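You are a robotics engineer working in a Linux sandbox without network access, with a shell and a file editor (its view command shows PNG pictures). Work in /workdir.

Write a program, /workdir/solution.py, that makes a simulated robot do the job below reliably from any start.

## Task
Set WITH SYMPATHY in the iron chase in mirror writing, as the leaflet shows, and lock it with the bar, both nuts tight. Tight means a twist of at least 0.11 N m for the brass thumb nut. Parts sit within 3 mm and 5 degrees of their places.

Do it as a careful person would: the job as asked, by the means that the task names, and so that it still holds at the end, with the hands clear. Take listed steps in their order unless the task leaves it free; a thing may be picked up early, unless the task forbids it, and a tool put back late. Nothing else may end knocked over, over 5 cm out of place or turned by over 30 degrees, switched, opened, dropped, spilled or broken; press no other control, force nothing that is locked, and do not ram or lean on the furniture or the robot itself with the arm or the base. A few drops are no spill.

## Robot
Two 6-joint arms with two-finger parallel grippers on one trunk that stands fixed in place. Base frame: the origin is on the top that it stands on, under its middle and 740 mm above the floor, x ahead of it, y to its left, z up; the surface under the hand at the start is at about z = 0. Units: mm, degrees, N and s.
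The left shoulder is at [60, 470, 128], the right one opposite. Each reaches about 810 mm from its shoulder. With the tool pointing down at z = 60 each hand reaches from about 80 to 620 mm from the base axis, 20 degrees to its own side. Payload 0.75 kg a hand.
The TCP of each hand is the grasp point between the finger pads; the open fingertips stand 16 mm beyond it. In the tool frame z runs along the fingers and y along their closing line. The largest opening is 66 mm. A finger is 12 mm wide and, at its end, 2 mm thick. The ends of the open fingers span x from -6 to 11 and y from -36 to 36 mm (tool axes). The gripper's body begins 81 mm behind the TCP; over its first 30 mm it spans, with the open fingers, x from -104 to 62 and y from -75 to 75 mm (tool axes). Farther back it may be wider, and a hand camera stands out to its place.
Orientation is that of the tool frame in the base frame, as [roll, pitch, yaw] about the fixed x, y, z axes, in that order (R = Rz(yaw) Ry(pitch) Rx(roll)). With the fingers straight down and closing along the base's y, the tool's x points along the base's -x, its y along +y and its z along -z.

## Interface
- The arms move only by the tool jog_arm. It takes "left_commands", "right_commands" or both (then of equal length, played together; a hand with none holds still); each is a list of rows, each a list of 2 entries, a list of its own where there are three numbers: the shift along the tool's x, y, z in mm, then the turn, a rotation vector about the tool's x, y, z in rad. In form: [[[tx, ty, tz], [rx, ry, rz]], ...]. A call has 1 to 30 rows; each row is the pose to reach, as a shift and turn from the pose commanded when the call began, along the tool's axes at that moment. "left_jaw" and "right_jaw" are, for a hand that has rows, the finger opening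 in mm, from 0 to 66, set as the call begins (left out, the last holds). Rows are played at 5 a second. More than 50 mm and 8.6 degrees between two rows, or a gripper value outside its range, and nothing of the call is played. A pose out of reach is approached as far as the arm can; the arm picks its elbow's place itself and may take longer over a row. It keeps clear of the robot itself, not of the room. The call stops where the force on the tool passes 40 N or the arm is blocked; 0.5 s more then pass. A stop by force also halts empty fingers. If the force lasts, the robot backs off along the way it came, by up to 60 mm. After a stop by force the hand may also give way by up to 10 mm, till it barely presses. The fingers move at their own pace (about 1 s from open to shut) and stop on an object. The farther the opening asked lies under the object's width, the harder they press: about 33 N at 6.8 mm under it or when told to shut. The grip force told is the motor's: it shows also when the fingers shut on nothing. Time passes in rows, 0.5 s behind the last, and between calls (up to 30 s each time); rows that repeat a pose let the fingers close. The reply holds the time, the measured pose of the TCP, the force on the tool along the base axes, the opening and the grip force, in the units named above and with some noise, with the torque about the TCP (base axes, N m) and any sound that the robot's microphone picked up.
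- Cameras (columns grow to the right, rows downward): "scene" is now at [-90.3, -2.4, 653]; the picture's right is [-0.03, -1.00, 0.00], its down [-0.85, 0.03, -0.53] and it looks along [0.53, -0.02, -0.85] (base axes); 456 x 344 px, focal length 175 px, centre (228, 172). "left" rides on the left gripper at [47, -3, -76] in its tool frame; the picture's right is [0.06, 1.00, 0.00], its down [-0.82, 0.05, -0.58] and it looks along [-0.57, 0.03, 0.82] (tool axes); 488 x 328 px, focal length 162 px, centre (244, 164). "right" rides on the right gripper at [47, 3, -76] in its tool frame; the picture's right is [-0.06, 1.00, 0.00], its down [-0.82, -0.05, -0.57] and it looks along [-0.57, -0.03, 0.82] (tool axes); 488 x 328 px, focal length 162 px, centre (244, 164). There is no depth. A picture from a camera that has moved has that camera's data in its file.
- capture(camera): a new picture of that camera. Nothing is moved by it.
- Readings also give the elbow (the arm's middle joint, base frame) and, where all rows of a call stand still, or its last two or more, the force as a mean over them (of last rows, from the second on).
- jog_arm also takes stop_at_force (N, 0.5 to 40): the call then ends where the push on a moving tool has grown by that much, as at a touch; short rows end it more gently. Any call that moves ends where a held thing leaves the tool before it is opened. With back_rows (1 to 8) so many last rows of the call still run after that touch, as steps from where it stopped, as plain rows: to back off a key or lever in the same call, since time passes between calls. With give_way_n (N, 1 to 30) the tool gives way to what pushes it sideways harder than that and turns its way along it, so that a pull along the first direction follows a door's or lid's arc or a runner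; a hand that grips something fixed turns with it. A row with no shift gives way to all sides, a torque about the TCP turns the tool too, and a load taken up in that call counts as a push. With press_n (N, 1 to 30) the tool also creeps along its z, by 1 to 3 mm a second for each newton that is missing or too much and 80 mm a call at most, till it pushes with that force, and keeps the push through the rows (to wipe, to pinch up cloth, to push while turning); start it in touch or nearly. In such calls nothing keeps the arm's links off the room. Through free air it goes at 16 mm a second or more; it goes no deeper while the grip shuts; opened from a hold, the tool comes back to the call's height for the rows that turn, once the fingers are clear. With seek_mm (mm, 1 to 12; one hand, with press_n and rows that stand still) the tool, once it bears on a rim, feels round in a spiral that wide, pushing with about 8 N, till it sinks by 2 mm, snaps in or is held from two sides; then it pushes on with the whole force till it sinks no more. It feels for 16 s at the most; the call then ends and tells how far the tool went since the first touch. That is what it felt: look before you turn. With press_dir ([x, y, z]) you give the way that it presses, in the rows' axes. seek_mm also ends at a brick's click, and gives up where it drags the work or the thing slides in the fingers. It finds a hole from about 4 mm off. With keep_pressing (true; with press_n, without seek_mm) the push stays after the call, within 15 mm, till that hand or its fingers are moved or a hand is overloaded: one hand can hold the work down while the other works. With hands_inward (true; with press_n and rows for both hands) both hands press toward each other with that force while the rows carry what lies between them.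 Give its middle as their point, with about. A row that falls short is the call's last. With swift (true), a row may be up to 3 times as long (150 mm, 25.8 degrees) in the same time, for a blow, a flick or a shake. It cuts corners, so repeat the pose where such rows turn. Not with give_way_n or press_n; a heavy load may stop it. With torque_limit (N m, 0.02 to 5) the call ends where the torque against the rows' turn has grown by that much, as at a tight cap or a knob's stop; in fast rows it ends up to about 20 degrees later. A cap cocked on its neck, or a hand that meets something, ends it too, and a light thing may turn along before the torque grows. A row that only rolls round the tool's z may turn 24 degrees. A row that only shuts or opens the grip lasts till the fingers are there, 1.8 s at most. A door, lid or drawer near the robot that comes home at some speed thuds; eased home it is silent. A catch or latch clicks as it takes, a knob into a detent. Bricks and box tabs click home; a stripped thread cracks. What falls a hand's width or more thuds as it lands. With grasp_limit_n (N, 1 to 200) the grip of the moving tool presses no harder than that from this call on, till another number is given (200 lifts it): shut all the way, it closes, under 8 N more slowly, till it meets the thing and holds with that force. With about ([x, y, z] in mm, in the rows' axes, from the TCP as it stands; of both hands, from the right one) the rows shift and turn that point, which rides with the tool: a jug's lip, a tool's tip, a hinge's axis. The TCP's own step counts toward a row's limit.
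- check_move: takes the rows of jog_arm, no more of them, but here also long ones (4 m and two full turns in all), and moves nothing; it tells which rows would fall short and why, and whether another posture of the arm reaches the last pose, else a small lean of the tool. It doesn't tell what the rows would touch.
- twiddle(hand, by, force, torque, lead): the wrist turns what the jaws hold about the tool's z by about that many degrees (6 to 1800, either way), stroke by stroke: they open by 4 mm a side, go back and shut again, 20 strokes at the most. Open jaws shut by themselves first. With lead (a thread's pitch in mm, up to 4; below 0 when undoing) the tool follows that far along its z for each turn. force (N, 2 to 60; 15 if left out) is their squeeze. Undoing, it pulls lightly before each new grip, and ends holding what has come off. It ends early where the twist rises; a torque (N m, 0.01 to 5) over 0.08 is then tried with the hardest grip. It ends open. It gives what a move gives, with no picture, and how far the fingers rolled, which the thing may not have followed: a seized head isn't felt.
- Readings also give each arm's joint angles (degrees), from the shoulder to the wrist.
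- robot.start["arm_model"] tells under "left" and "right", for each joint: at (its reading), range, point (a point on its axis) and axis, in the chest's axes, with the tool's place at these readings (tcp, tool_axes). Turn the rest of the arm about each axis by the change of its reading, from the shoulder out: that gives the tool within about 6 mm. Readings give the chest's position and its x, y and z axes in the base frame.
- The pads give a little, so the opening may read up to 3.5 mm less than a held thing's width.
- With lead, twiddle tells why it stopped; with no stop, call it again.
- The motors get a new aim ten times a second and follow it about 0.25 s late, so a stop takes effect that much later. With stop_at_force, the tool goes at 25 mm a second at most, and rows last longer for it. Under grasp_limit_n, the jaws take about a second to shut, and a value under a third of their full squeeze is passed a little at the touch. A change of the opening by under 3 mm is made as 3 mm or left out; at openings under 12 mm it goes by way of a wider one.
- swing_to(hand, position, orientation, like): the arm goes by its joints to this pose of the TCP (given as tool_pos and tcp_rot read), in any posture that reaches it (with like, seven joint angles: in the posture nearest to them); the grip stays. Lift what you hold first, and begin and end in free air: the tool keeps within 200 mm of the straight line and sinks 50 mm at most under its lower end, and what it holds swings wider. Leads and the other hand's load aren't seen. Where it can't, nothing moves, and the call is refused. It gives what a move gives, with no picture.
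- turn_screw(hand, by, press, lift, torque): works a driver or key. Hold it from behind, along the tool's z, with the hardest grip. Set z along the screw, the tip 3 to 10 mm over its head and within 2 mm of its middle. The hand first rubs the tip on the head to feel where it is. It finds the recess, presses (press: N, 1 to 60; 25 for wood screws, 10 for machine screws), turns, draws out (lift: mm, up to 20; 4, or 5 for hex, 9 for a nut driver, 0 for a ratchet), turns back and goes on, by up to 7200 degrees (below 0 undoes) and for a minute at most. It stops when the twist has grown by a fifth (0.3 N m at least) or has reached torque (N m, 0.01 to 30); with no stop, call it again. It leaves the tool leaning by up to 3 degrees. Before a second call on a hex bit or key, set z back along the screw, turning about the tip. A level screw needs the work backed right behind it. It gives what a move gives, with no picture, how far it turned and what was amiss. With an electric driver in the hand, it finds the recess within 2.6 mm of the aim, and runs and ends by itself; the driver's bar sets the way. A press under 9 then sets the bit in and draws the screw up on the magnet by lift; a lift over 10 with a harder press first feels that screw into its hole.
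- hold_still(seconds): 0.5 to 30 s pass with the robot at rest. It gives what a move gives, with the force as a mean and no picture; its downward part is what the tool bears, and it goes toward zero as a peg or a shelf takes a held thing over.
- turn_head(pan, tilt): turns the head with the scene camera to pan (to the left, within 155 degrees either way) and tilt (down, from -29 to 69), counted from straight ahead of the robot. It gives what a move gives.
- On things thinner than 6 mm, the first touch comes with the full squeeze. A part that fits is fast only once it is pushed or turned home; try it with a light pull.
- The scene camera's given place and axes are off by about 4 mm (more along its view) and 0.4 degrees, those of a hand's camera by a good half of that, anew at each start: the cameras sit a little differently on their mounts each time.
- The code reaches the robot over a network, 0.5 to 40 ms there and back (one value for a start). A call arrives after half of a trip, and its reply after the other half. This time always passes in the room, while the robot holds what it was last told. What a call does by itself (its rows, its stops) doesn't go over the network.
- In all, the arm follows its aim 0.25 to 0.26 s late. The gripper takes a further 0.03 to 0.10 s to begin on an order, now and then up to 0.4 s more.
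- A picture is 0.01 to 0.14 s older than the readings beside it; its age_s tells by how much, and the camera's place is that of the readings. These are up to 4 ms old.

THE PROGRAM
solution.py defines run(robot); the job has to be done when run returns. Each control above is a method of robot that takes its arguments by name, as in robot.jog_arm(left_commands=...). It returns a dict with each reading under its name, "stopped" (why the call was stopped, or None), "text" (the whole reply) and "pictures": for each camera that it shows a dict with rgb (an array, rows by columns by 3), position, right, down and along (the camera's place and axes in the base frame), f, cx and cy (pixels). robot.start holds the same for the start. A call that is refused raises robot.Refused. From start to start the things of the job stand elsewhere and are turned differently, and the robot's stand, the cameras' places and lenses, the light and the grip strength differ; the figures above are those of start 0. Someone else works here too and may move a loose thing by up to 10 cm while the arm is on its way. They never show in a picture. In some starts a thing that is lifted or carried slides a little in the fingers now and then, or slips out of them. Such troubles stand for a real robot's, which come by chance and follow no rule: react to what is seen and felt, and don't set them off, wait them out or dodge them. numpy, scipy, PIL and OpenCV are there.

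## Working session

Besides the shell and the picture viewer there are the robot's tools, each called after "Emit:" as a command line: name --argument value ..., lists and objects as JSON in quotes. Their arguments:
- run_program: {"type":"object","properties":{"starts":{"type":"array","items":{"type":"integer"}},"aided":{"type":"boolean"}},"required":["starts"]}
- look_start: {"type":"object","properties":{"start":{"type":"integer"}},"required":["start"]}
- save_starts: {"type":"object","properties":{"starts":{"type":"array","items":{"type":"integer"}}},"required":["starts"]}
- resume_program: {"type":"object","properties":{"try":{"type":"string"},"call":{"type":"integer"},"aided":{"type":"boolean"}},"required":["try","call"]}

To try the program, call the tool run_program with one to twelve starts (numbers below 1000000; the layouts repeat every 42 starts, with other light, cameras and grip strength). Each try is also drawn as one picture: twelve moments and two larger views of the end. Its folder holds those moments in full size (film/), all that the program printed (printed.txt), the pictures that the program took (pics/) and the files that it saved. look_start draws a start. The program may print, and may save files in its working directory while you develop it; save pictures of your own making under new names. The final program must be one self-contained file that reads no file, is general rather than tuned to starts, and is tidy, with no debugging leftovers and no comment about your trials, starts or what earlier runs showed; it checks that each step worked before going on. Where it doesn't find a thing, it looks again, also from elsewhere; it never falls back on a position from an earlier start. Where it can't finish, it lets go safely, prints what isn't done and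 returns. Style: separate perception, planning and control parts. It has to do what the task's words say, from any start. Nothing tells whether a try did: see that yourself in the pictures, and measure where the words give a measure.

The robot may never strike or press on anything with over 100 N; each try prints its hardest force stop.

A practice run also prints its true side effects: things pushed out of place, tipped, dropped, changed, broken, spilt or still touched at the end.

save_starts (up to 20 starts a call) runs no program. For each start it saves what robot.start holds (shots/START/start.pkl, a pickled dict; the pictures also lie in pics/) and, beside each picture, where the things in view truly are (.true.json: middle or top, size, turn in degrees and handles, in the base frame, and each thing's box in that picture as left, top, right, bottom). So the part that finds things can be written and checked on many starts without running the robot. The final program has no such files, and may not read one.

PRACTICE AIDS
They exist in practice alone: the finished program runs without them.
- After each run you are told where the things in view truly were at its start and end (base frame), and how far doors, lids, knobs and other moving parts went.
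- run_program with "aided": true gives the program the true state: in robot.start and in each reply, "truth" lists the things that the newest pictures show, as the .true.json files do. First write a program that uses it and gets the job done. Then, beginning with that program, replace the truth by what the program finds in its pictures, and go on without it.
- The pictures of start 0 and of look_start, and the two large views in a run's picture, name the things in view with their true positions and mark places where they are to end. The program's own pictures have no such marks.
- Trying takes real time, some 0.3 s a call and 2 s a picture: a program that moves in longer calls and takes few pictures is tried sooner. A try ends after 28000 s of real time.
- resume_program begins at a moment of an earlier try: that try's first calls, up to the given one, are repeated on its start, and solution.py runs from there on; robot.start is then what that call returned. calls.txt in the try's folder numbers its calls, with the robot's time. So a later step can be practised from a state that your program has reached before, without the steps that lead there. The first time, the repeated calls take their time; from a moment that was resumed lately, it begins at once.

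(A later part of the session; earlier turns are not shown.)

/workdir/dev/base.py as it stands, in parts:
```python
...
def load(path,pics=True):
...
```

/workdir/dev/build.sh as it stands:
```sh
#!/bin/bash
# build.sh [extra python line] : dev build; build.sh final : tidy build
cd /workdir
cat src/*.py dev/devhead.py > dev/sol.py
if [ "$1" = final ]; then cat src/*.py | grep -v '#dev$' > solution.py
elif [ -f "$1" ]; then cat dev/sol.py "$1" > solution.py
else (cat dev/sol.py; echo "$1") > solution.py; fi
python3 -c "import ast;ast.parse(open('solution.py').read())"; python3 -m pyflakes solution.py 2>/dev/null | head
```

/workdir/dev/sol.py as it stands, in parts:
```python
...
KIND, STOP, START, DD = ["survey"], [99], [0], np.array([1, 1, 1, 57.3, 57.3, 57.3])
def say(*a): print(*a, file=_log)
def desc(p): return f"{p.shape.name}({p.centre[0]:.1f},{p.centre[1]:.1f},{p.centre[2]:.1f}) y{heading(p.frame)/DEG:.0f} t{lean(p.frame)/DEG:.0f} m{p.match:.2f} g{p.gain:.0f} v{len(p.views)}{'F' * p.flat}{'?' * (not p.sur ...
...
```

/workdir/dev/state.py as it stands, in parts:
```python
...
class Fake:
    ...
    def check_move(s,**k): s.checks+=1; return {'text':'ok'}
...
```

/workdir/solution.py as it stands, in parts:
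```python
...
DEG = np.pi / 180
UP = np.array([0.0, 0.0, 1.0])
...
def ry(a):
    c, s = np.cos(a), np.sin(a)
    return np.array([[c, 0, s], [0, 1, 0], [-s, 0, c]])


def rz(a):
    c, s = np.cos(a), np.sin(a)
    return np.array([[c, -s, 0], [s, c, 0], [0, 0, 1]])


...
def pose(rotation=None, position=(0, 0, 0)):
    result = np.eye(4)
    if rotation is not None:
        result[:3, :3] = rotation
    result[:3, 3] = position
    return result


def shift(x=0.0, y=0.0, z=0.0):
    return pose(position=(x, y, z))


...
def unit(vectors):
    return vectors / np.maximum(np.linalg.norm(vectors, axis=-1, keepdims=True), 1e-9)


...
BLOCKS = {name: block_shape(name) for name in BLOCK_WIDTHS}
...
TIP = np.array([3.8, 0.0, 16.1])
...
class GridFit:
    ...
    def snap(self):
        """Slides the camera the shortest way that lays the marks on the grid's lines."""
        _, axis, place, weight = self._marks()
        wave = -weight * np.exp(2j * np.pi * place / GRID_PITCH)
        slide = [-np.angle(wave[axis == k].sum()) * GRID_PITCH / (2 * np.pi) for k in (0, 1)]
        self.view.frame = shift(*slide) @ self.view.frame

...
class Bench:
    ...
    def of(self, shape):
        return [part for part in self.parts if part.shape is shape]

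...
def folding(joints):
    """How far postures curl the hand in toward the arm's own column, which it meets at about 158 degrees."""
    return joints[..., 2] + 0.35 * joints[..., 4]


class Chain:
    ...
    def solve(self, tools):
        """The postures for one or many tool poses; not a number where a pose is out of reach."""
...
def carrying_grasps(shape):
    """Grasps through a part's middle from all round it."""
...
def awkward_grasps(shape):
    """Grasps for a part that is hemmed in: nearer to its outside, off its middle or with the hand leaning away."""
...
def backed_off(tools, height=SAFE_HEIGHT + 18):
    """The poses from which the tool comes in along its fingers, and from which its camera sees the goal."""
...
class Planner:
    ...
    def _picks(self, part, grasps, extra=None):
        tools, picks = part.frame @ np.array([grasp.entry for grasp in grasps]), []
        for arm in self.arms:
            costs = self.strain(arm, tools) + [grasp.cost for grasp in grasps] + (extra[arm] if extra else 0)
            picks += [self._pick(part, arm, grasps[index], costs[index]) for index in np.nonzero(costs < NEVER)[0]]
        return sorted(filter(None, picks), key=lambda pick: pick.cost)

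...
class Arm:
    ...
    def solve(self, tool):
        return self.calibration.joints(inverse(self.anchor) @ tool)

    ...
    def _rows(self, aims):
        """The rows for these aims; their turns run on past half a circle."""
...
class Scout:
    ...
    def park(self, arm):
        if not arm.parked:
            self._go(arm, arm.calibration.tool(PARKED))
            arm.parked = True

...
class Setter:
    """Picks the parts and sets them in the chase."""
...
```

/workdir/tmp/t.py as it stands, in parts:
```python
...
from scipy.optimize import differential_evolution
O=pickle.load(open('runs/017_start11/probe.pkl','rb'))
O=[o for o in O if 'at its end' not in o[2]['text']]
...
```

```bash
cd /workdir; sed -n 570,775p src/80_job.py | grep -v '#dev$'; sed -n 250,277p src/20_shapes.py
```

```text
        self.scout.back_off(arm)
        if self._nut_height(arm, index) < 4:
            self.mark_set(self.started[index][0], index)
            print(f'A nut is tightened to {max(twists):.2f} N m.')

    def strangers(self, index):
        """The loose parts that lie in or on the chase, save one that is in the place to be filled next."""
        return [part for part in self.bench.loose if within(part, self.bench.chase)
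                and not (part.shape is SLOTS[index].shape and self.is_placed(part, index))]

    def fill(self, index):
        """Does the next step toward having a slot filled. What doesn't belong in the chase is taken out first."""
        slot, strangers = SLOTS[index], self.strangers(index)
        if index in self.started:
            return self.resume_nut(self.started[index][0], index)
        loose = [part for part in self.bench.loose if part.shape is slot.shape]
        placed = [part for part in loose if self.is_placed(part, index)]
        if placed and slot.shape is NUT:
            return self.resume_nut(placed[0], index)
        if placed and (slot.shape is not STRIP or self.is_followed(index)):
            return self.mark_set(placed[0], index)
        if placed and not strangers:
            return self.push_strip(placed[0], index)
        others = [part for part in strangers if part not in loose or self.in_doubt or placed]
        clearing = next(filter(None, map(self.planner.relay, others)), None)
        parts = [part for part in loose if part in strangers] or [part for part in loose if part.sure] or loose
        if clearing or placed or set(others) - set(loose):
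            self.carry(clearing, index, others[0])
        elif parts:
            goals = [self.bench.chase.frame @ slot.frame @ turned for turned in symmetries(slot.shape)]
            self.carry(self.planner.next_move(parts, goals), index, parts[0])
        else:
            self.look_for(slot.shape, index)

    def carry(self, move, index, wanted=None):
        """Makes a move. Without one, the part that is wanted may not lie as it is thought to."""
        if move is None:
            if wanted:
                self.scout.study(wanted)
            raise Trouble('no way was found to grip a part')
        part, arm, entry = move.part, move.pick.arm, move.part.frame @ move.pick.grasp.entry
        target = inverse(self.bench.chase.frame) @ move.target
        try:
            self.take(move)
            if move.rest is not None:
                return self.lay_down(arm, move.target, move.rest)
            if part.shape is NUT:
                return self.set_nut(arm, index, target)
            if part.shape is BAR:
                self.set_bar(arm, target)
            elif part.shape is STRIP:
                self.set_strip(arm, index, target)
            else:
                self.set_block(arm, index, target)
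            place = self.bench.chase.frame @ target
            self.check_rest(arm, part, shift(*(part.centre - place[:3, 3])[:2]) @ place)
            self.in_doubt |= not self.is_placed(part, index)
        except Trouble:
            self.planner.failures.append((arm, entry))
            if arm.load:
                self.in_doubt |= move.rest is None
                self.put_back(arm)
            raise

    def put_back(self, arm):
        """After trouble, lays what a hand still holds on the mat, or looks for what it has lost."""
        part = arm.load
        for _ in range(3):
            with contextlib.suppress(Trouble):
                arm.set_jaw(0)
                if arm.opening < 5:
                    break
                self.scout.back_off(arm)
                move = self.planner.unload(arm)
                if move:
                    self.lay_down(arm, move.target, move.rest)
            if not arm.load:
                return
        place = arm.tool()[:3, 3]
        self.empty_hand(arm)
        self.scout.lose(part, place)

    def empty_hand(self, arm):
        """Lowers what a hand may hold straight down, lets go of it and backs off."""
        if arm.load and arm.opening > 5:
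            bottom = apply(arm.tool() @ arm.held, arm.load.shape.corners)[:, 2].min()
            with contextlib.suppress(Trouble):
                arm.creep(shift(z=self.bench.level(arm.tool()[:3, 3]) - bottom) @ arm.tool())
        if arm.load:
            arm.load = None
            arm.set_jaw(arm.opening + 10)
        self.scout.back_off(arm)

    def look_for(self, shape, index):
        """Looks closer at the parts that may have been misread, turns them up, or else looks everywhere."""
        doubtful = [part for part in self.bench.loose if part.shape.colour == shape.colour == WOOD
                    and (not part.sure or len(self.bench.of(part.shape)) > NEEDED[part.shape])]
        doubtful.sort(key=lambda part: (part.studies, abs(part.shape.half[0] - shape.half[0])))
        face_down = [part for part in doubtful if not part.sure and part.studies < 6 and part.match > 0.55
                     and lean(part.frame) > 45 * DEG and np.abs(part.shape.half - shape.half).max() < 2.5]
        if doubtful and doubtful[0].studies < 2:
            self.scout.study(doubtful[0])
        elif face_down:
            face_down[0].studies += 1
            self.carry(self.planner.relay(face_down[0]), index)
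        else:
            self.scout.survey(*self.scout.WIDE)

    def is_home(self, index, views):
        """Whether the views show a set part in its place. A strip or the bar is held there by what follows it."""
        part = self.filled[index]
        if part.shape in (STRIP, BAR) and (self.filled[index + 1] or self.is_followed(index)):
            return True
        seen = Part(part.shape, self.bench.chase.frame @ SLOTS[index].frame)
        views = views_of(views, seen.corners, 4)
        self.bench.parts[self.bench.parts.index(part)] = seen
        self.bench.refit(seen, views)
        legible = legibility(seen, views, self.bench.around(seen)) if part.shape.name in BLOCKS else 1
        self.bench.parts[self.bench.parts.index(seen)] = part
        lies_right = self.is_packed if part.shape is STRIP else self.is_placed
        home = seen.match > 0.42 and legible > 0.3 and lies_right(seen, index)
        part.frame = seen.frame if home or seen.match > 0.6 else part.frame
        return home

    def faults(self):
        """Looks the chase over, up to three times. Returns the filled slots whose parts aren't right."""
        views, faults = [], [index for index, part in enumerate(self.filled) if part]
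        for _ in range(3):
            views = self.scout.view_chase(views)
            faults = [index for index in faults if not self.is_home(index, views)]
            if not faults:
                break
        return faults

    def mend(self):
        """While no nut is on, takes a part that isn't right, and all that was set after it, for loose again.

        Parts that have been lost sight of are looked for in the chase, where they would be in the way."""
        self.in_doubt, faults = False, self.faults()
        if faults and not self.started:
            undone = list(filter(None, self.filled[faults[0]:]))
            self.filled[faults[0]:] = [None] * (len(SLOTS) - faults[0])
            for part in undone:
                part.set = False
            self.scout.study(undone[0])
        if len(self.bench.parts) <= len(SLOTS):
            corners = self.bench.chase.corners[:, :2]
            self.scout.survey(corners.min(0), corners.max(0))

    def work(self):
        """Fills the slots in their order; the chase is looked over before it is locked and when things go wrong."""
        steps = collections.Counter()
        while None in self.filled:
            index = self.filled.index(None)
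            steps[index] += 1
            if steps[index] > 40:
                raise Trouble(f'the {SLOTS[index].shape.name} could not be set')
            try:
                if self.in_doubt and not self.strangers(index) or steps[index] % 8 == 0:
                    self.mend()
                else:
                    self.fill(index)
            except Trouble as trouble:
                print(f'Trying again: {trouble}.')
                self.empty_hands()

    def empty_hands(self):
        for arm in self.scout.arms:
            with contextlib.suppress(Trouble):
                self.empty_hand(arm)

    def stand_clear(self):
        """Lets go of everything and parks the arms."""
        self.empty_hands()
        for arm in self.scout.arms:
            with contextlib.suppress(Trouble):
                self.scout.park(arm)


def run(robot):
    try:
        setter = Setter(Scout(robot))
    except Trouble as trouble:
        print(f'Nothing is set: {trouble}.')
        return
    try:
        setter.scout.take_stock()
        setter.work()
        undone = setter.faults()
    except Exception as error:
        print(f'Stopped: {error}.')
        undone = [index for index, part in enumerate(setter.filled) if not part]
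    setter.stand_clear()
    print('Not in place: ' + ', '.join(SLOTS[index].shape.name for index in undone) if undone else 'Set and locked.')
            slots.append(Slot(shape, pose(rz(-np.pi / 2), middle), CHASE_SIDE - y))
        x -= depth + width
        slots.append(Slot(STRIP, shift(x + width / 2, 0, CHASE_FLOOR + STRIP_HALF[2]), x - STUD_X - 3))
    slots.append(Slot(BAR, shift(STUD_X, 0, CHASE_FLOOR + BAR_HALF[2]), 0))
    nut_height = CHASE_FLOOR + 2 * BAR_HALF[2] + NUT_HALF[2]
    return slots + [Slot(NUT, shift(STUD_X, y, nut_height), 0) for y in (-STUD_Y, STUD_Y)]


def symmetries(shape):
    step = 30 if shape is NUT else 180 if shape in (STRIP, BAR, BLOCKS['I']) else 360
    return [pose(rz(yaw * DEG)) for yaw in range(0, 360, step)]


def settled(shape, frame):
    """Of the poses in which a part looks the same, the one that has a face or its top most nearly level."""
    if shape in (STRIP, BAR):
        return min((frame @ pose(ry(angle * DEG)) for angle in range(0, 360, 90 if shape is STRIP else 180)), key=lean)
    if shape is NUT and abs(frame[2, 2]) < 0.9:
        return frame @ pose(rz(np.arctan2(frame[2, 1], frame[2, 0])))
    return frame


def within(part, chase):
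    return (np.abs(apply(inverse(chase.frame), part.centre))[:2] < CHASE_HALF[:2]).all()


SLOTS = lay_out()
NEEDED = collections.Counter([CHASE] + [slot.shape for slot in SLOTS])
```

```bash
cd /workdir; f=runs/057_start4052/calls.txt; awk '{print $2,$3,$4}' $f | sed 's/[0-9.]\+//g' | sort | uniq -c | sort -rn | head; sed -n '430,436p;2000,2003p' $f | cut -c1-260; grep -n "def permits" -A22 src/70_arm.py; cat src/50_chain.py
```

```text
  13217  s check_move
    420  s jog_arm
    205  s capture
      2  s swing_to
430 493.5 s jog_arm
431 493.5 s capture
432 494.9 s jog_arm
433 494.9 s capture
434 495.7 s check_move
435 495.8 s check_move
436 495.8 s check_move
2000 592.9 s check_move
2001 592.9 s check_move
2002 592.9 s check_move
2003 593.0 s check_move
80:    def permits(self, path):
81-        """Asks the robot whether the hand stays well clear of its own arm on a path that folds that arm."""
82-        path = np.array(path)
83-        if folding(path).max() < 142 * DEG:
84-            return True
85-        some = path[np.unique(np.linspace(0, len(path) - 1, 29).round().astype(int))]
86-        some[:, 2] += 1.2 * DEG
87-        try:
88-            return "the robot's body" not in self.robot.check_move(**self._rows(some))['text']
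89-        except self.robot.Refused:
90-            return True
91-
92-    def play(self, aims, **options):
93-        """Plays a list of joint aims as rows."""
94-        for first in range(0, len(aims), 30):
95-            batch = aims[first:first + 30]
96-            try:
97-                self._read(self.robot.jog_arm(**self._rows(batch), **options))
98-            except self.robot.Refused as refusal:
99-                raise Trouble(f'a move of the {self.name} arm was refused: {refusal}')
100-            self.aim = batch[-1]
101-            if self.reply['stopped'] or 'out of reach' in self.reply['text']:
102-                self.aim, self.in_step = self.joints, False


# ======================================================================================================
# Planning
# ======================================================================================================

def folding(joints):
    """How far postures curl the hand in toward the arm's own column, which it meets at about 158 degrees."""
    return joints[..., 2] + 0.35 * joints[..., 4]


class Chain:
    """An arm's nominal kinematics: waist, shoulder, elbow, forearm roll, wrist pitch and wrist roll."""

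    WAIST_ROOM = np.array([-76.5, 65]) * DEG

    def __init__(self, model, chest):
        points = np.array(model['point']) + chest
        tool = pose(np.array(model['tool_axes']).T, np.array(model['tcp']) + chest)
        links = np.diff([points[1], points[3], points[5], tool[:3, 3]], axis=0)
        upper, fore = np.arctan2(links[:2] @ unit((points[5] - points[1]) * (1, 1, 0)), links[:2, 2])
        self.shoulder, self.lengths = points[1], np.linalg.norm(links, axis=1)
        self.start = pose(Rotation.from_matrix(tool[:3, :3]).as_matrix(), tool[:3, 3])
        self.limits = np.delete(model['range'], 2, axis=0).T * DEG
        self.limits[:, 1:3] += (upper - model['at'][1] * DEG, fore - upper - model['at'][3] * DEG)
        self.limits[:, 0] = np.sort(np.sign(self.shoulder[1]) * self.WAIST_ROOM)

    def links(self, joints):
        """The tool's pose, and each joint's axis and pivot."""
        waist = rz(joints[0])
        upper = waist @ ry(joints[1])
        fore = upper @ ry(joints[2])
        wrist = fore @ rz(joints[3]) @ ry(joints[4])
        elbow = self.shoulder + self.lengths[0] * upper[:, 2]
        centre = elbow + self.lengths[1] * fore[:, 2]
        return (pose(wrist @ rz(joints[5]), centre + self.lengths[2] * wrist[:, 2]),
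                np.array([UP, waist[:, 1], waist[:, 1], fore[:, 2], wrist[:, 1], wrist[:, 2]]),
                np.array([self.shoulder, self.shoulder, elbow, centre, centre, centre]))

    def forward(self, joints):
        return self.links(joints)[0]

    def solve(self, tools):
        """The postures for one or many tool poses; not a number where a pose is out of reach."""
        upper, fore, hand = self.lengths
        x, y, z = np.moveaxis(tools[..., :3, 3] - hand * tools[..., :3, 2] - self.shoulder, -1, 0)
        bend = (x * x + y * y + z * z - upper ** 2 - fore ** 2) / (2 * upper * fore)
        waist, elbow = np.arctan2(y, x), np.arccos(np.where(np.abs(bend) > 1, np.nan, bend))
        shoulder = np.arctan2(np.hypot(x, y), z) - np.arctan2(fore * np.sin(elbow), upper + fore * bend)
        first, second, third = np.moveaxis(tools[..., :3, :3], -2, 0)
        for_waist, for_pitch = waist[..., None], (shoulder + elbow)[..., None]
        ahead = np.cos(for_waist) * first + np.sin(for_waist) * second
        aside = np.cos(for_waist) * second - np.sin(for_waist) * first
        under = np.cos(for_pitch) * ahead - np.sin(for_pitch) * third
        along = np.sin(for_pitch) * ahead + np.cos(for_pitch) * third
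        return np.stack([waist, shoulder, elbow, np.arctan2(aside[..., 2], under[..., 2]),
                         np.arccos(np.clip(along[..., 2], -1, 1)), np.arctan2(along[..., 1], -along[..., 0])], -1)

    def slack(self, joints):
        """How far postures are from the joints' limits, a stretched elbow and a straight wrist."""
        low = np.maximum(self.limits[0], np.array([-120, -180, 12, -100, 12, -180]) * DEG)
        high = np.minimum(self.limits[1], np.array([120, 180, 180, 100, 180, 180]) * DEG)
        return np.nan_to_num(np.minimum(joints - low, high - joints).min(-1), nan=-np.pi)
```

```bash
cd /workdir; grep -n "def \|^class " src/40_parts.py; sed -n '/^def legibility/,/^class Bench/p' src/40_parts.py | grep -v '#dev$'; sed -n '/def best_block/,/def find_other/p;/def read_again/,/def [a-z_]*(self, views, low/p' src/40_parts.py | grep -v '#dev$'
```

```text
12:def ray_hits(eye, rays, solids, margin=0.0):
22:def screened(eye, points, solids):
29:def scenery(view, parts):
45:def foreground(view, parts, shape):
56:def views_of(views, points, count):
63:def visible_edges(view, edges, frame, solids):
71:def find_edges(view, edges, frame, reach):
98:def fit_edges(part, views, solids, reaches, spread=(5, 5, 5, 0.2, 0.2, 0.2), axes=np.eye(3)):
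131:def box_rotations(boxes):
136:class Silhouettes:
144:    def __init__(self, views, worth, place, known=()):
156:    def rate(self, boxes):
173:    def search(self, boxes, spread, penalty=lambda boxes: 0, rounds=14):
183:def block_misfit(boxes):
189:def ink_on_face(views, frame, solids, margin=0):
206:def legibility(part, views, solids):
212:def read_block(views, frame, half, solids, count=4):
230:def spot_glyphs(views, place, solids, reach=12):
245:def occupancy(views, points, colour):
257:def covered(places, part, margin):
262:def footprint_fits(cells, half, pitch):
276:class Bench:
282:    def __init__(self):
285:    def of(self, shape):
289:    def chase(self):
293:    def forme(self):
298:    def loose(self):
301:    def solids(self, centre, radius, but=None):
306:    def around(self, part, but=None):
309:    def level(self, places, chase=True):
317:    def supports(self, place, radius):
323:    def foregrounds(self, views, shape):
326:    def _laid_flat(self, shape, frame):
335:    def fit(self, part, views, reaches=(4, 2.5, 1.5), but=None):
349:    def refit(self, part, views):
360:    def prop_up(self, strip, views):
373:    def track(self, part, view):
384:    def read_again(self, part):
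398:    def move(self, part, frame):
405:    def _best_of(self, blocks, views, solids, but=None):
411:    def best_block(self, views, frame, half, but=None):
416:    def upright_block(self, views, place):
421:    def find_block(self, views, place):
441:    def find_other(self, shape, views, place, yaw):
457:    def has_room(self, part):
466:    def lacks(self, shape):
472:    def _occupied(self, views, places, shape):
485:    def discover(self, views, low, high):
def legibility(part, views, solids):
    """How much of a block's glyph is seen where it should be: near 1 for all, 0 or less for none."""
    (ink, weight), glyph = ink_on_face(views, part.frame, solids), part.shape.ink
    return weight @ (glyph * (2 * ink - glyph)) / (glyph @ glyph)


def read_block(views, frame, half, solids, count=4):
    """The likeliest blocks to fill a box, by its size and the glyph seen on one of its faces.

    In the shade ink stands out only half as much, so upright faces are read both as lit and as shaded."""
    blocks, doubts = [], []
    for rotation in CUBE_TURNS:
        size, turned = np.abs(rotation.T @ half), frame @ pose(rotation)
        misfits = {shape: 3 * ((size - shape.half + 0.8 * UP) ** 2).sum() for shape in BLOCKS.values()}
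        if min(misfits.values()) < 45:
            turned = turned @ shift(z=0.8)
            ink, weight = ink_on_face(views, turned, solids)
            inks = np.minimum(np.outer((1, 2 - abs(turned[2, 2])), ink), 1)
            for shape, misfit in misfits.items():
                blocks.append(Part(shape, turned))
                doubts.append(misfit - (shape.ink * (2 * inks - shape.ink)) @ weight + 0.01 * lean(turned))
    return [blocks[index] for index in np.unique(np.argsort(doubts, 0)[:count])]


def spot_glyphs(views, place, solids, reach=12):
    """Each kind of block, standing upright where its glyph fits the ink near a place best."""
    spots = {shape: [] for shape in BLOCKS.values()}
    for yaw in np.arange(0, 360, 10) * DEG:
        frame = pose(rz(yaw), place)
        ink, weight = np.float32(ink_on_face(views, frame, solids, reach)).reshape(2, 48 + 2 * reach, -1)
        for shape, found in spots.items():
            glyph = shape.ink.reshape(48, 32)
            scores = cv2.matchTemplate(2 * weight * ink, glyph, cv2.TM_CCORR)
            scores -= cv2.matchTemplate(weight, glyph ** 2, cv2.TM_CCORR)
            x, y = np.unravel_index(scores.argmax(), scores.shape)
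            found.append((scores.max(), frame @ shift(x - reach, y - reach)))
    return [Part(shape, max(found, key=lambda spot: spot[0])[1]) for shape, found in spots.items()]


def occupancy(views, points, colour):
    """How surely each point lies in something of a colour, by the views that look down on it."""
    votes, seen = np.zeros((2, len(points)))
    for view in views:
        sight = view.frame[:3, 3] - points
        steep = np.nonzero(sight[:, 2] > 0.5 * np.linalg.norm(sight, axis=1))[0]
        labels = view.labels_at(points[steep])
        seen[steep] += labels != HIDDEN
        votes[steep] += labels == colour
    return np.maximum(2 * votes - seen, 0) / np.maximum(seen, 2)


def covered(places, part, margin):
    """Which of the places on the table lie under a part, or within a margin of it."""
    return (np.abs(apply(inverse(part.frame), places + part.centre[2] * UP)) < part.shape.half + margin).all(1)


def footprint_fits(cells, half, pitch):
    """For each cell, how well a part's footprint there fits the occupied cells, and at which yaw."""
    reach = int(np.hypot(*half[:2]) / pitch) + 3
    offsets = lattice(*[np.arange(-reach, reach + 1) * pitch] * 2)
    yaws = np.arange(0, np.pi, 4 * DEG) if half.max() > 30 else [0]
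    fits = []
    for yaw in yaws:
        beyond = (np.abs(offsets @ rz(yaw)[:2, :2]) - half[:2]).max(1).reshape(2 * reach + 1, -1)
        inside, around = beyond <= 0, (beyond > 4) & (beyond < 12)
        kernel = inside / inside.sum() - (0.7 if half.max() > 30 else 0.3) * around / around.sum()
        fits.append(cv2.filter2D(cells, -1, np.float32(kernel), borderType=cv2.BORDER_CONSTANT))
    return np.max(fits, 0), np.array(yaws)[np.argmax(fits, 0)]


class Bench:
    def read_again(self, part):
        """Reads a block anew from its views. True if it is the same block, lying the same way."""
        found = self.best_block(part.views, part.frame, part.shape.half, part)
        if found is None:
            return True
        same = found.shape is part.shape and any(
            np.linalg.norm(difference(found.frame @ turned, part.frame)[3:]) < 0.5 for turned in symmetries(part.shape))
        if not same and found.gain > fit_edges(part.guess(), part.views, self.around(part), (1.5,)).gain:
            self.parts[self.parts.index(part)] = found
            return False
        part.sure = found.sure and same
        return True

    def move(self, part, frame):
        """Gives a part a new pose; the chase takes along what is set in it."""
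        for other in self.parts if part.shape is CHASE else ():
            if other.set:
                other.frame = frame @ inverse(part.frame) @ other.frame
        part.frame = frame

    def _best_of(self, blocks, views, solids, but=None):
        best = max((self.fit(block, views, but=but) for block in blocks), key=lambda part: part.gain, default=None)
        if best:
            best.sure = best.match > 0.55 and legibility(best, views, solids) > 0.5
        return best

    def best_block(self, views, frame, half, but=None):
    def best_block(self, views, frame, half, but=None):
        """The block that fills a box best."""
        """The block that fills a box best."""
        solids = self.solids(frame[:3, 3], 50, but)
        solids = self.solids(frame[:3, 3], 50, but)
        return self._best_of(read_block(views, frame, half, solids), views, solids, but)
        return self._best_of(read_block(views, frame, half, solids), views, solids, but)


    def upright_block(self, views, place):
    def upright_block(self, views, place):
        """The block whose glyph shows near a place; this tells apart blocks that stand side by side."""
        """The block whose glyph shows near a place; this tells apart blocks that stand side by side."""
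        place, solids = np.r_[place[:2], self.level(place) + BLOCK_HEIGHT / 2], self.solids(place, 50)
        place, solids = np.r_[place[:2], self.level(place) + BLOCK_HEIGHT / 2], self.solids(place, 50)
        return self._best_of(filter(self.has_room, spot_glyphs(views, place, solids)), views, solids)
        return self._best_of(filter(self.has_room, spot_glyphs(views, place, solids)), views, solids)


    def find_block(self, views, place):
    def find_block(self, views, place):
        """Finds a block near a place: first lying level, then leaning anyhow, at last by its glyph alone."""
        """Finds a block near a place: first lying level, then leaning anyhow, at last by its glyph alone."""
        silhouettes = Silhouettes(self.foregrounds(views, BLOCKS['W']), self.WORTH[WOOD], place, [
        silhouettes = Silhouettes(self.foregrounds(views, BLOCKS['W']), self.WORTH[WOOD], place, [
            part for part in self.loose if part.shape.colour == WOOD and part.sure
            part for part in self.loose if part.shape.colour == WOOD and part.sure
            and np.linalg.norm(part.centre - place) < 35 + part.shape.half.max()])
            and np.linalg.norm(part.centre - place) < 35 + part.shape.half.max()])
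        boxes = RANDOM.uniform(-1, 1, (400, 9)) * (7, 7, 0, 0.8, 0, 0, 7, 7, 4)
        boxes = RANDOM.uniform(-1, 1, (400, 9)) * (7, 7, 0, 0.8, 0, 0, 7, 7, 4)
        boxes += np.r_[place[:2], 0, 0, 0, 0, 13, 13, 12]
        boxes += np.r_[place[:2], 0, 0, 0, 0, 13, 13, 12]
        supports, spread = self.supports(place, 10), np.array([3, 3, 0, 0.2, 0, 0, 2, 2, 2])
        supports, spread = self.supports(place, 10), np.array([3, 3, 0, 0.2, 0, 0, 2, 2, 2])
        boxes[:, 2] = RANDOM.choice(supports, 400)
        boxes[:, 2] = RANDOM.choice(supports, 400)
        found = [self.best_block(views, *silhouettes.search(boxes, spread, block_misfit))]
        found = [self.best_block(views, *silhouettes.search(boxes, spread, block_misfit))]
        for _ in range(2):
        for _ in range(2):
            if found[-1] is None or found[-1].match < 0.6:
            if found[-1] is None or found[-1].match < 0.6:
                boxes[:, 2] = RANDOM.uniform(supports[0] - 3, supports[-1] + 3, 400)
                boxes[:, 2] = RANDOM.uniform(supports[0] - 3, supports[-1] + 3, 400)
                boxes[:, 3:6] = RANDOM.uniform(-1, 1, (400, 3)) * (np.pi, 0.6, 0.6)
                boxes[:, 3:6] = RANDOM.uniform(-1, 1, (400, 3)) * (np.pi, 0.6, 0.6)
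                spread[2:6] = 3, 0.25, 0.25, 0.25
                spread[2:6] = 3, 0.25, 0.25, 0.25
                found.append(self.best_block(views, *silhouettes.search(boxes, spread, block_misfit, 20)))
                found.append(self.best_block(views, *silhouettes.search(boxes, spread, block_misfit, 20)))
        if not any(part and part.match > 0.6 for part in found):
        if not any(part and part.match > 0.6 for part in found):
            found.append(self.upright_block(views, place))
            found.append(self.upright_block(views, place))
        return max(filter(None, found), key=lambda part: part.gain, default=None)
        return max(filter(None, found), key=lambda part: part.gain, default=None)


    def find_other(self, shape, views, place, yaw):
    def find_other(self, shape, views, place, yaw):
        """Finds a part that isn't a block, in the same way. Of a nut, the outline of its head is looked for."""
        silhouettes = Silhouettes(self.foregrounds(views, shape), self.WORTH[shape.colour], place)
        half, lift = ((10, 10, 5.5), 9) if shape is NUT else (shape.half, 0)
        boxes = np.array([np.r_[place[:2], foot + lift, yaw, 0, 0, half] for foot in self.supports(place, max(half))])
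        leaning = {CHASE: [], NUT: [rz(a) @ ry(b) for a, b in lattice(range(0, 360, 30), (45, 90, 135)) * DEG]}.get(
            shape, [ry(angle * DEG) for angle in range(0, 180, 30)])
        level = [np.eye(3), {CHASE: rz(np.pi), NUT: rx(np.pi)}.get(shape, ry(np.pi / 2))]
        found = []
        for stances, spread in ((level, (3, 3, lift / 3, 0.03, 0, 0)), (level + leaning, (4, 4, 5, 0.05, 0.08, 0.08))):
            if not found or leaning and max(part.match for part in found) < 0.72:
                frame, _ = silhouettes.search(boxes, np.r_[spread, 0, 0, 0])
                found += [self.fit(Part(shape, frame @ pose(stance) @ shift(z=-lift / 2)), views) for stance in stances]
        return max(found, key=lambda part: part.gain)

    def has_room(self, part):
        """Whether a part can be there: it neither floats nor lies in another."""
        if any((np.abs(apply(inverse(other.frame), part.centre)) < other.shape.half + 3).all() for other in self.loose):
            return False
        skin = np.vstack([box_points(centre - half, centre + half, 5, 0) for centre, half in part.shape.boxes])
        cores = [(frame, half - 3.5) for other in self.forme for frame, half in other.solids()]
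        return clearance(part.frame, skin, self.around(part)) < 7 and clearance(shift(z=9) @ part.frame, skin, [
            (shift(z=9) @ frame, half) for frame, half in cores]) > 0

    def lacks(self, shape):
        """Whether a part of a shape is still to be found; None stands for any block."""
        if shape:
            return len(self.of(shape)) < NEEDED[shape]
        return any(sum(part.sure or part.set for part in self.of(block)) < NEEDED[block] for block in BLOCKS.values())

    def _occupied(self, views, places, shape):
        """How surely something like a shape, and not yet known, stands at each of the places."""
        views, ground = self.foregrounds(views, shape), places + self.level(places, False)[:, None] * UP
        cells = np.max([occupancy(views, ground + height * UP, shape.colour) for height in (5, 12, 19)], 0)
        for chase in self.of(CHASE):
            over = covered(places, chase, 10)
            for height in (26, 33, 40):
                cells[over] = np.maximum(cells[over], occupancy(views, ground[over] + height * UP, shape.colour))
        cells[(np.abs(apply(inverse(self.leaflet[0]), places + 12 * UP)) < self.leaflet[1]).all(1)] = 0
        for part in self.loose:
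            cells[covered(places, part, 5)] = 0
        return np.float32(cells)

    def discover(self, views, low, high):
```

```bash
cd /workdir; cat dev/devhead.py | cut -c1-170; cat dev/x_roll.py | head -30; sed -n 1,80p src/70_arm.py | grep -v '#dev$'; cat dev/state.py | head -30
```

```text
import sys, time, pickle, os, traceback
sys.path.insert(0, '/workdir/dev')
from base import Logged
np.set_printoptions(precision=2, suppress=True, linewidth=200)
cv2.setNumThreads(1)
_log = open('dev.txt' if '/runs/' in os.getcwd() else os.environ.get('DEVLOG', '/dev/null'), 'w', buffering=1)
KIND, STOP, START, DD = ["survey"], [99], [0], np.array([1, 1, 1, 57.3, 57.3, 57.3])
def say(*a): print(*a, file=_log)
def desc(p): return f"{p.shape.name}({p.centre[0]:.1f},{p.centre[1]:.1f},{p.centre[2]:.1f}) y{heading(p.frame)/DEG:.0f} t{lean(p.frame)/DEG:.0f} m{p.match:.2f} g{p.gain:.
def rep(a, label, T):
    r = a.reply; t = a.tool()
    say(label, 't', r['clock'], (difference(t, T) * DD).round(1), 'F', r[a.name + '_wrist_force'], 'o', r[a.name + '_opening'], r[a.name + '_grasp_force'])
def snap(st):
    sc=st.scout
    return dict(clock=max(a.reply["clock"] for a in sc.arms), base=sc.planner.base, leaflet=getattr(sc.bench,"leaflet",None),
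      parts=[dict(name=p.shape.name,frame=p.frame.copy(),match=p.match,flat=p.flat,set=p.set,sure=p.sure,studies=p.studies) for p in sc.bench.parts],
      filled=[sc.bench.parts.index(p) if p in sc.bench.parts else None for p in st.filled],
      arms=[dict(values=a.calibration.values.copy(),joints=a.joints.copy(),aim=a.aim.copy(),anchor=a.anchor.copy(),parked=a.parked) for a in sc.arms],
      failures=[(a.name,f) for a,f in sc.planner.failures])
def _nut(arm, reply):
    p = np.array(arm.reply[arm.name + '_tool_pos'])
    for t in reply.get('truth') or []:
        if 'nut' in t['name'] and np.linalg.norm(np.array(t['centre'][:2]) - p[:2]) < 40:
            return f"TRUE[{t['yaw']},{t['centre'][2]},{t['tilt']}]"
def true_nut(arm):
    if 'truth' not in arm.reply: return ''
    return _nut(arm, arm.reply) or _nut(arm, arm.robot.capture(camera=arm.name)) or 'TRUE[?]'
def hide(scout, arm):
    if 'truth' not in arm.reply: return
    scout.robot.turn_head(pan=140, tilt=-20); scout.robot.capture(camera='scene')
    for a in scout.arms: scout.robot.capture(camera=a.name)
    say('    nut start', true_nut(arm))

_work = Setter.work
def work(self):
    self.rolls, start = 99, int(os.getcwd().split('start')[-1])
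    strips = sorted(self.bench.of(STRIP), key=lambda p: p.centre[1] * (-1) ** start)
    for part in strips[:1] + self.bench.of(BAR):
        say('INJECT roll')
        STANCES[0] = ry(np.pi / 2)
        try:
            move = next(filter(self.planner._workable, self.planner._restings(part, self.planner._picks(part, [g for g in carrying_grasps(part.shape) if g.width == 2 * part.shape.half[0]])[:60])), None)
            STANCES[0] = np.eye(3)
            self.carry(move, 6, part)
        except Trouble as t:
            say('inject failed', t)
            for arm in self.scout.arms: self.empty_hand(arm)
    self.rolls = 0
    self.bench.parts.remove(strips[1])
    START[0], STOP[0] = 6, 7
    _work(self)
    self.filled = [None] * 19
    START[0], STOP[0] = 16, 17
    _work(self)
Setter.work = work
Setter.faults = lambda self: []
Setter.push_strip = Setter.mark_set


# ======================================================================================================
# Control
# ======================================================================================================

LEVERS = np.array([25.0, 25.0, 55.0])
DIP = 3 * DEG
# A strip looks square, but its sides are 13 and 14 mm apart. A grip that reads less than this is across the 13.
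STRIP_NARROW = 12.35
# Twists on a nut in N m. It needs 0.11; for the noise in their measure it is given FIRM once, or SNUG in three grips.
SEATED, SNUG, FIRM = 0.1, 0.16, 0.23


class Trouble(Exception):
    """A step didn't go as planned."""


class Arm:
    """Moves one arm to true poses, allowing for its calibration and its joints' sag and friction."""

    def __init__(self, robot, name, base):
        self.robot, self.name = robot, name
        start, picture = robot.start, robot.start['pictures'][name]
        self.chain = Chain(start['arm_model'][name], start['chest position'])
        self.calibration = Calibration(self.chain, base, inverse(self.chain.start) @ reported_pose(picture),
                                       (picture['f'], picture['cx'], picture['cy']))
        self.joints, self.bias, self.anchor = PARKED, np.zeros(6), np.eye(4)
        self._read(start)
        self.aim, self.in_step, self.parked = self.joints, False, False
        self.load = self.held = None

    def tool_at(self, joints):
        return self.anchor @ self.calibration.tool(joints)

    def tool(self):
        return self.tool_at(self.joints)

    def solve(self, tool):
        return self.calibration.joints(inverse(self.anchor) @ tool)

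    def _read(self, reply):
        rotation = Rotation.from_euler('xyz', reply[self.name + '_tcp_rot'], degrees=True).as_matrix()
        joints = self.chain.solve(pose(rotation, reply[self.name + '_tool_pos']))
        self.joints = self.joints if np.isnan(joints).any() else joints
        self.opening, self.reply = reply[self.name + '_opening'], reply

    def _lag(self, joints, direction):
        """Where the joints come to rest, counted from their aim, after moving in these directions."""
        load = np.sin(joints[1])
        sag = np.array([0, 0.6 + 0.65 * load, 0.52, 0, -0.04, 0])
        friction = np.array([0.13, 0.44 + 0.47 * load, 0.38, 0.13, 0.19, 0.18])
        return (sag - direction * friction) * DEG + self.bias

    def swing(self, posture):
        """Goes to a posture by the joints, which works from a stretched arm too. A refusal leaves the arm as it is."""
        aim = posture - self._lag(posture, 0)
        frame = self.chain.forward(aim)
        angles = Rotation.from_matrix(frame[:3, :3]).as_euler('xyz', degrees=True)
        with contextlib.suppress(self.robot.Refused):
            self._read(self.robot.swing_to(hand=self.name, position=frame[:3, 3].tolist(), orientation=angles.tolist(),
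                                           like=self.reply[self.name + '_joint angles']))
            self.aim, self.in_step = aim, True

    def resume_aim(self):
        """After a stop the commanded pose isn't known; this sets it anew where the arm stands."""
        if not self.in_step:
            self.swing(self.joints)

    def _rows(self, aims):
        """The rows for these aims; their turns run on past half a circle."""
        origin, rows, last = inverse(self.chain.forward(self.aim)), [], np.zeros(3)
        for aim in aims:
            step = origin @ self.chain.forward(aim)
            vector = turn_vector(step[:3, :3])
            last = min(vector, vector - 2 * np.pi * unit(vector), key=lambda choice: np.linalg.norm(choice - last))
            rows.append([step[:3, 3].tolist(), last.tolist()])
        return {self.name + '_commands': rows}

    def permits(self, path):
# state(run,start,t=None): Scout+Setter of the current code in the state that a run had at its last fill() before clock t
import sys,os,pickle,importlib.util; sys.path.insert(0,'/workdir/dev')
from replay import *
def snap(st):
    sc=st.scout
    return dict(clock=max(a.reply["clock"] for a in sc.arms), base=sc.planner.base, leaflet=getattr(sc.bench,"leaflet",None),
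      parts=[dict(name=p.shape.name,frame=p.frame.copy(),match=p.match,flat=p.flat,set=p.set,sure=p.sure,studies=p.studies) for p in sc.bench.parts],
      filled=[sc.bench.parts.index(p) if p in sc.bench.parts else None for p in st.filled],
      arms=[dict(values=a.calibration.values.copy(),joints=a.joints.copy(),aim=a.aim.copy(),anchor=a.anchor.copy(),parked=a.parked) for a in sc.arms],
      failures=[(a.name,f) for a,f in sc.planner.failures])
def states(run,start):
    d=rundir(run,start); S=[k['state'] for n,k,r in load(d,False) if n=='note:state']
    if S: return S
    f=f'/workdir/tmp/st_{run}_{start}.pkl'
    if not os.path.exists(f):
        sp=importlib.util.spec_from_file_location('old',d+'/solution.py'); m=importlib.util.module_from_spec(sp); sp.loader.exec_module(m)
        m.Logged=lambda r:r; fill=m.Setter.fill
        def f2(s,i): S.append(snap(s)); return fill(s,i)
        m.Setter.fill=f2
        try: m.run(Replay(d))
        except Exception as e: print('replay end',repr(e))
        pickle.dump(S,open(f,'wb'))
    return pickle.load(open(f,'rb'))
class Fake:
    class Refused(Exception): pass
    def __init__(s,start): s.start=start; s.checks=0
    def check_move(s,**k): s.checks+=1; return {'text':'ok'}
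    def note(s,*a,**k): pass
SH={s.name:s for s in [*sol.BLOCKS.values(),sol.STRIP,sol.BAR,sol.NUT,sol.CHASE]}
def state(run,start,t=1e9,k=None):
```

```bash
cd /workdir; python3 - <<'E'
import glob,json,re,numpy as np
# distances of blocks from the two waist axes over the saved starts
ds=[]
for f in glob.glob('shots/*/pics/*scene*.true.json')+glob.glob('shots/*/*scene*.true.json'):
    t=json.load(open(f)); n=f.split('/')[1]
    t=t if isinstance(t,list) else t.get('things',t)
    for o in t:
        p=o.get('middle') or o.get('top')
        for y in (470,-470):
            ds.append((round(float(np.hypot(p[0]-60,p[1]-y))),n,o.get('name'),p))
ds.sort(key=lambda d:d[0]); print(len(set(d[1] for d in ds)))
for d in ds[:14]: print(d)
E
ls runs/057_start4052/pics | tail -12; ls runs/057_start4052/film
```

```text
9290_left.json
9290_left.png
9293_left.json
9293_left.png
9296_left.json
9296_left.png
9673_left.json
9673_left.png
9676_left.json
9676_left.png
9684_left.json
9684_left.png
00_0s.png
01_43s.png
02_92s.png
03_132s.png
04_208s.png
05_324s.png
06_497s.png
07_644s.png
08_791s.png
09_925s.png
10_1141s.png
11_1366s.pngTraceback (most recent call last):
  File "<stdin>", line 10, in <module>
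TypeError: 'NoneType' object is not subscriptable
```

```bash
cd /workdir; grep -n "START\|STOP" src/*.py | head; cat > dev/x_base.py <<'E'

_work = Setter.work
def work(self):
    start = int(os.getcwd().split('start')[-1])
    if start != 4052:
        STOP[0] = 15
        return _work(self)
    pl, arm = self.planner, self.scout.arms[0]
    for a in self.scout.arms: self.scout.park(a)
    part = self.bench.of(BLOCKS['A'])[0]
    say('A', desc(part), 'shoulder', arm.calibration.shoulder[:3, 3], arm.calibration.values)
    self.robot_note = None
    pickle.dump(snap(self), open('snap.pkl', 'wb'))
    out = []
    def ask(path):
        path = np.array(path)
        some = path[np.unique(np.linspace(0, len(path) - 1, 29).round().astype(int))]
        try: return arm.robot.check_move(**arm._rows(some))['text'], some
        except arm.robot.Refused as r: return 'REFUSED ' + str(r), some
    # a grid of fingertip places, leans and rolls near the base
    sh = arm.calibration.shoulder[:3, 3]
    for r in (110, 124, 135, 150):
        for tilt in (20, 30, 40, 50, 60, 70):
            for yaw in (0, 45, 90, 135, 180, 270):
                d = unit((part.centre - sh) * (1, 1, 0))
                az = np.arctan2(d[1], d[0])
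                R = rz(az) @ ry(np.pi + tilt * DEG) @ rz(yaw * DEG)
                tip = sh * (1, 1, 0) + r * d + 11 * UP
                tool = pose(R, tip) @ shift(*-TIP)
                a, b = arm.solve(backed_off(tool)), arm.solve(tool)
                if np.isnan(a).any() or np.isnan(b).any(): continue
                path = list(np.linspace(arm.joints, a, 16)) + [arm.solve(t) for t in (backed_off(tool), tool @ shift(z=-36), tool @ shift(z=-24), tool @ shift(z=-12), tool @ shift(z=-6), tool)]
                text, some = ask(path)
                out.append((r, tilt, yaw, tool, some, text))
    picks = pl._picks(part, carrying_grasps(part.shape)); picks2 = pl._picks(part, awkward_grasps(part.shape))
    say('picks', len(picks), len(picks2))
    for pick in picks[:40] + picks2[:40]:
        tool = part.frame @ pick.grasp.entry
        a, b = arm.solve(backed_off(tool)), arm.solve(tool)
        text, some = ask(list(np.linspace(arm.joints, a, 16)) + [b])
        say('pick', round(pick.cost, 1), 'tilt', round(np.arccos(-tool[2, 2]) / DEG), (b / DEG).round(), round(folding(b) / DEG), round(folding(a) / DEG), text[:200].replace('\n', ' | '))
    pickle.dump(out, open('probe.pkl', 'wb'))
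Setter.work = work
Setter.faults = lambda self: []
E
dev/build.sh dev/x_base.py
```

```text
src/80_job.py:726:        for k in range(START[0]): self.filled[k] = False  #dev
src/80_job.py:730:            if index >= STOP[0]: return  #dev
```

Emit:
run_program --starts '[4042,4052]' --aided true

```text
start 4042: the program ran to its end; ended at 606 s after 511 calls; force stops 0; side effects: none; picture: runs/058_start4042/film.png
truly, at the start (base frame, mm): iron chase middle [297.0, 35.0, 26.0], turned -90.0 degrees; butterfly block middle [184.0, -175.0, 18.0], turned 129.0 degrees; letter w block middle [323.0, 469.0, 12.0], turned -116.0 degrees; letter i block middle [315.0, -120.0, 23.0], turned -84.0 degrees; letter t block middle [295.0, 307.0, 23.0], turned 153.0 degrees; letter h block middle [183.0, -338.0, 16.0], turned 89.0 degrees; butterfly block middle [310.0, 360.0, 23.0], turned -159.0 degrees; letter s block middle [245.0, 190.0, 23.0], turned -90.0 degrees; letter y block middle [299.0, -335.0, 23.0], turned -30.0 degrees; letter m block middle [395.0, 171.0, 23.0], turned 22.0 degrees; letter p block middle [187.0, -102.0, 18.0], turned -115.0 degrees; letter a block middle [244.0, 428.0, 23.0], turned -50.0 degrees; letter t block middle [343.0, -214.0, 23.0], turned -71.0 degrees; letter h block middle [333.0, 256.0, 23.0], turned 7.0 degrees; letter y block middle [250.0, -180.0, 23.0], turned -107.0 degrees; spacing strip middle [422.0, 333.0, 18.0], turned 132.0 degrees
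truly, at the end (base frame, mm): iron chase middle [298.0, 35.0, 26.0], turned -90.0 degrees; butterfly block middle [335.0, 98.0, 29.0], turned -90.0 degrees; letter w block middle [335.0, 8.0, 29.0], turned -90.0 degrees; letter i block middle [335.0, 28.0, 29.0], turned -90.0 degrees; letter t block middle [335.0, 44.0, 29.0], turned -90.0 degrees; letter h block middle [291.0, 88.0, 29.0], turned -90.0 degrees; butterfly block middle [335.0, -29.0, 29.0], turned -90.0 degrees; letter s block middle [291.0, -42.0, 29.0], turned -90.0 degrees; letter y block middle [291.0, -23.0, 29.0], turned -90.0 degrees; letter m block middle [290.0, 1.0, 29.0], turned -90.0 degrees; letter p block middle [291.0, 25.0, 29.0], turned -90.0 degrees; letter a block middle [291.0, 46.0, 29.0], turned -90.0 degrees; letter t block middle [291.0, 67.0, 29.0], turned -90.0 degrees; letter h block middle [335.0, 64.0, 29.0], turned -90.0 degrees; letter y block middle [290.0, 109.0, 29.0], turned -90.0 degrees; spacing strip middle [313.0, 34.0, 24.0], turned -90.0 degrees
Set and locked.

start 4052: the program ran to its end; ended at 93 s after 272 calls; force stops 0; side effects: none; picture: runs/058_start4052/film.png
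truly, at the start (base frame, mm): iron chase middle [298.0, 35.0, 26.0], turned -90.0 degrees; butterfly block middle [178.0, -113.0, 17.0], turned -45.0 degrees; letter w block middle [166.0, 325.0, 15.0], turned -18.0 degrees; letter i block middle [448.0, -99.0, 23.0], turned -37.0 degrees; letter t block middle [321.0, 178.0, 23.0], turned 4.0 degrees; letter h block middle [165.0, -208.0, 12.0], turned 61.0 degrees; butterfly block middle [278.0, 386.0, 23.0], turned -171.0 degrees; letter s block middle [317.0, 306.0, 23.0], turned 43.0 degrees; letter y block middle [319.0, -347.0, 23.0], turned -81.0 degrees; letter m block middle [370.0, 237.0, 23.0], turned 16.0 degrees; letter p block middle [161.0, 26.0, 12.0], turned 154.0 degrees; letter a block middle [183.0, 455.0, 12.0], turned 8.0 degrees; letter t block middle [416.0, -235.0, 23.0], turned -123.0 degrees; letter h block middle [215.0, 193.0, 23.0], turned -54.0 degrees; letter y block middle [226.0, -341.0, 23.0], turned -153.0 degrees; spacing strip middle [473.0, 296.0, 18.0], turned 8.0 degrees
truly, at the end (base frame, mm): iron chase middle [298.0, 35.0, 26.0], turned -90.0 degrees; butterfly block middle [178.0, -113.0, 17.0], turned -45.0 degrees; letter w block middle [166.0, 325.0, 15.0], turned -18.0 degrees; letter i block middle [448.0, -99.0, 23.0], turned -37.0 degrees; letter t block middle [321.0, 178.0, 23.0], turned 4.0 degrees; letter h block middle [165.0, -208.0, 12.0], turned 61.0 degrees; butterfly block middle [278.0, 386.0, 23.0], turned -171.0 degrees; letter s block middle [317.0, 306.0, 23.0], turned 43.0 degrees; letter y block middle [319.0, -347.0, 23.0], turned -81.0 degrees; letter m block middle [370.0, 237.0, 23.0], turned 16.0 degrees; letter p block middle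 [161.0, 26.0, 12.0], turned 154.0 degrees; letter a block middle [183.0, 455.0, 12.0], turned 8.0 degrees; letter t block middle [416.0, -235.0, 23.0], turned -123.0 degrees; letter h block middle [215.0, 193.0, 23.0], turned -54.0 degrees; letter y block middle [226.0, -341.0, 23.0], turned -153.0 degrees; spacing strip middle [473.0, 296.0, 18.0], turned 8.0 degrees
Set and locked.
```

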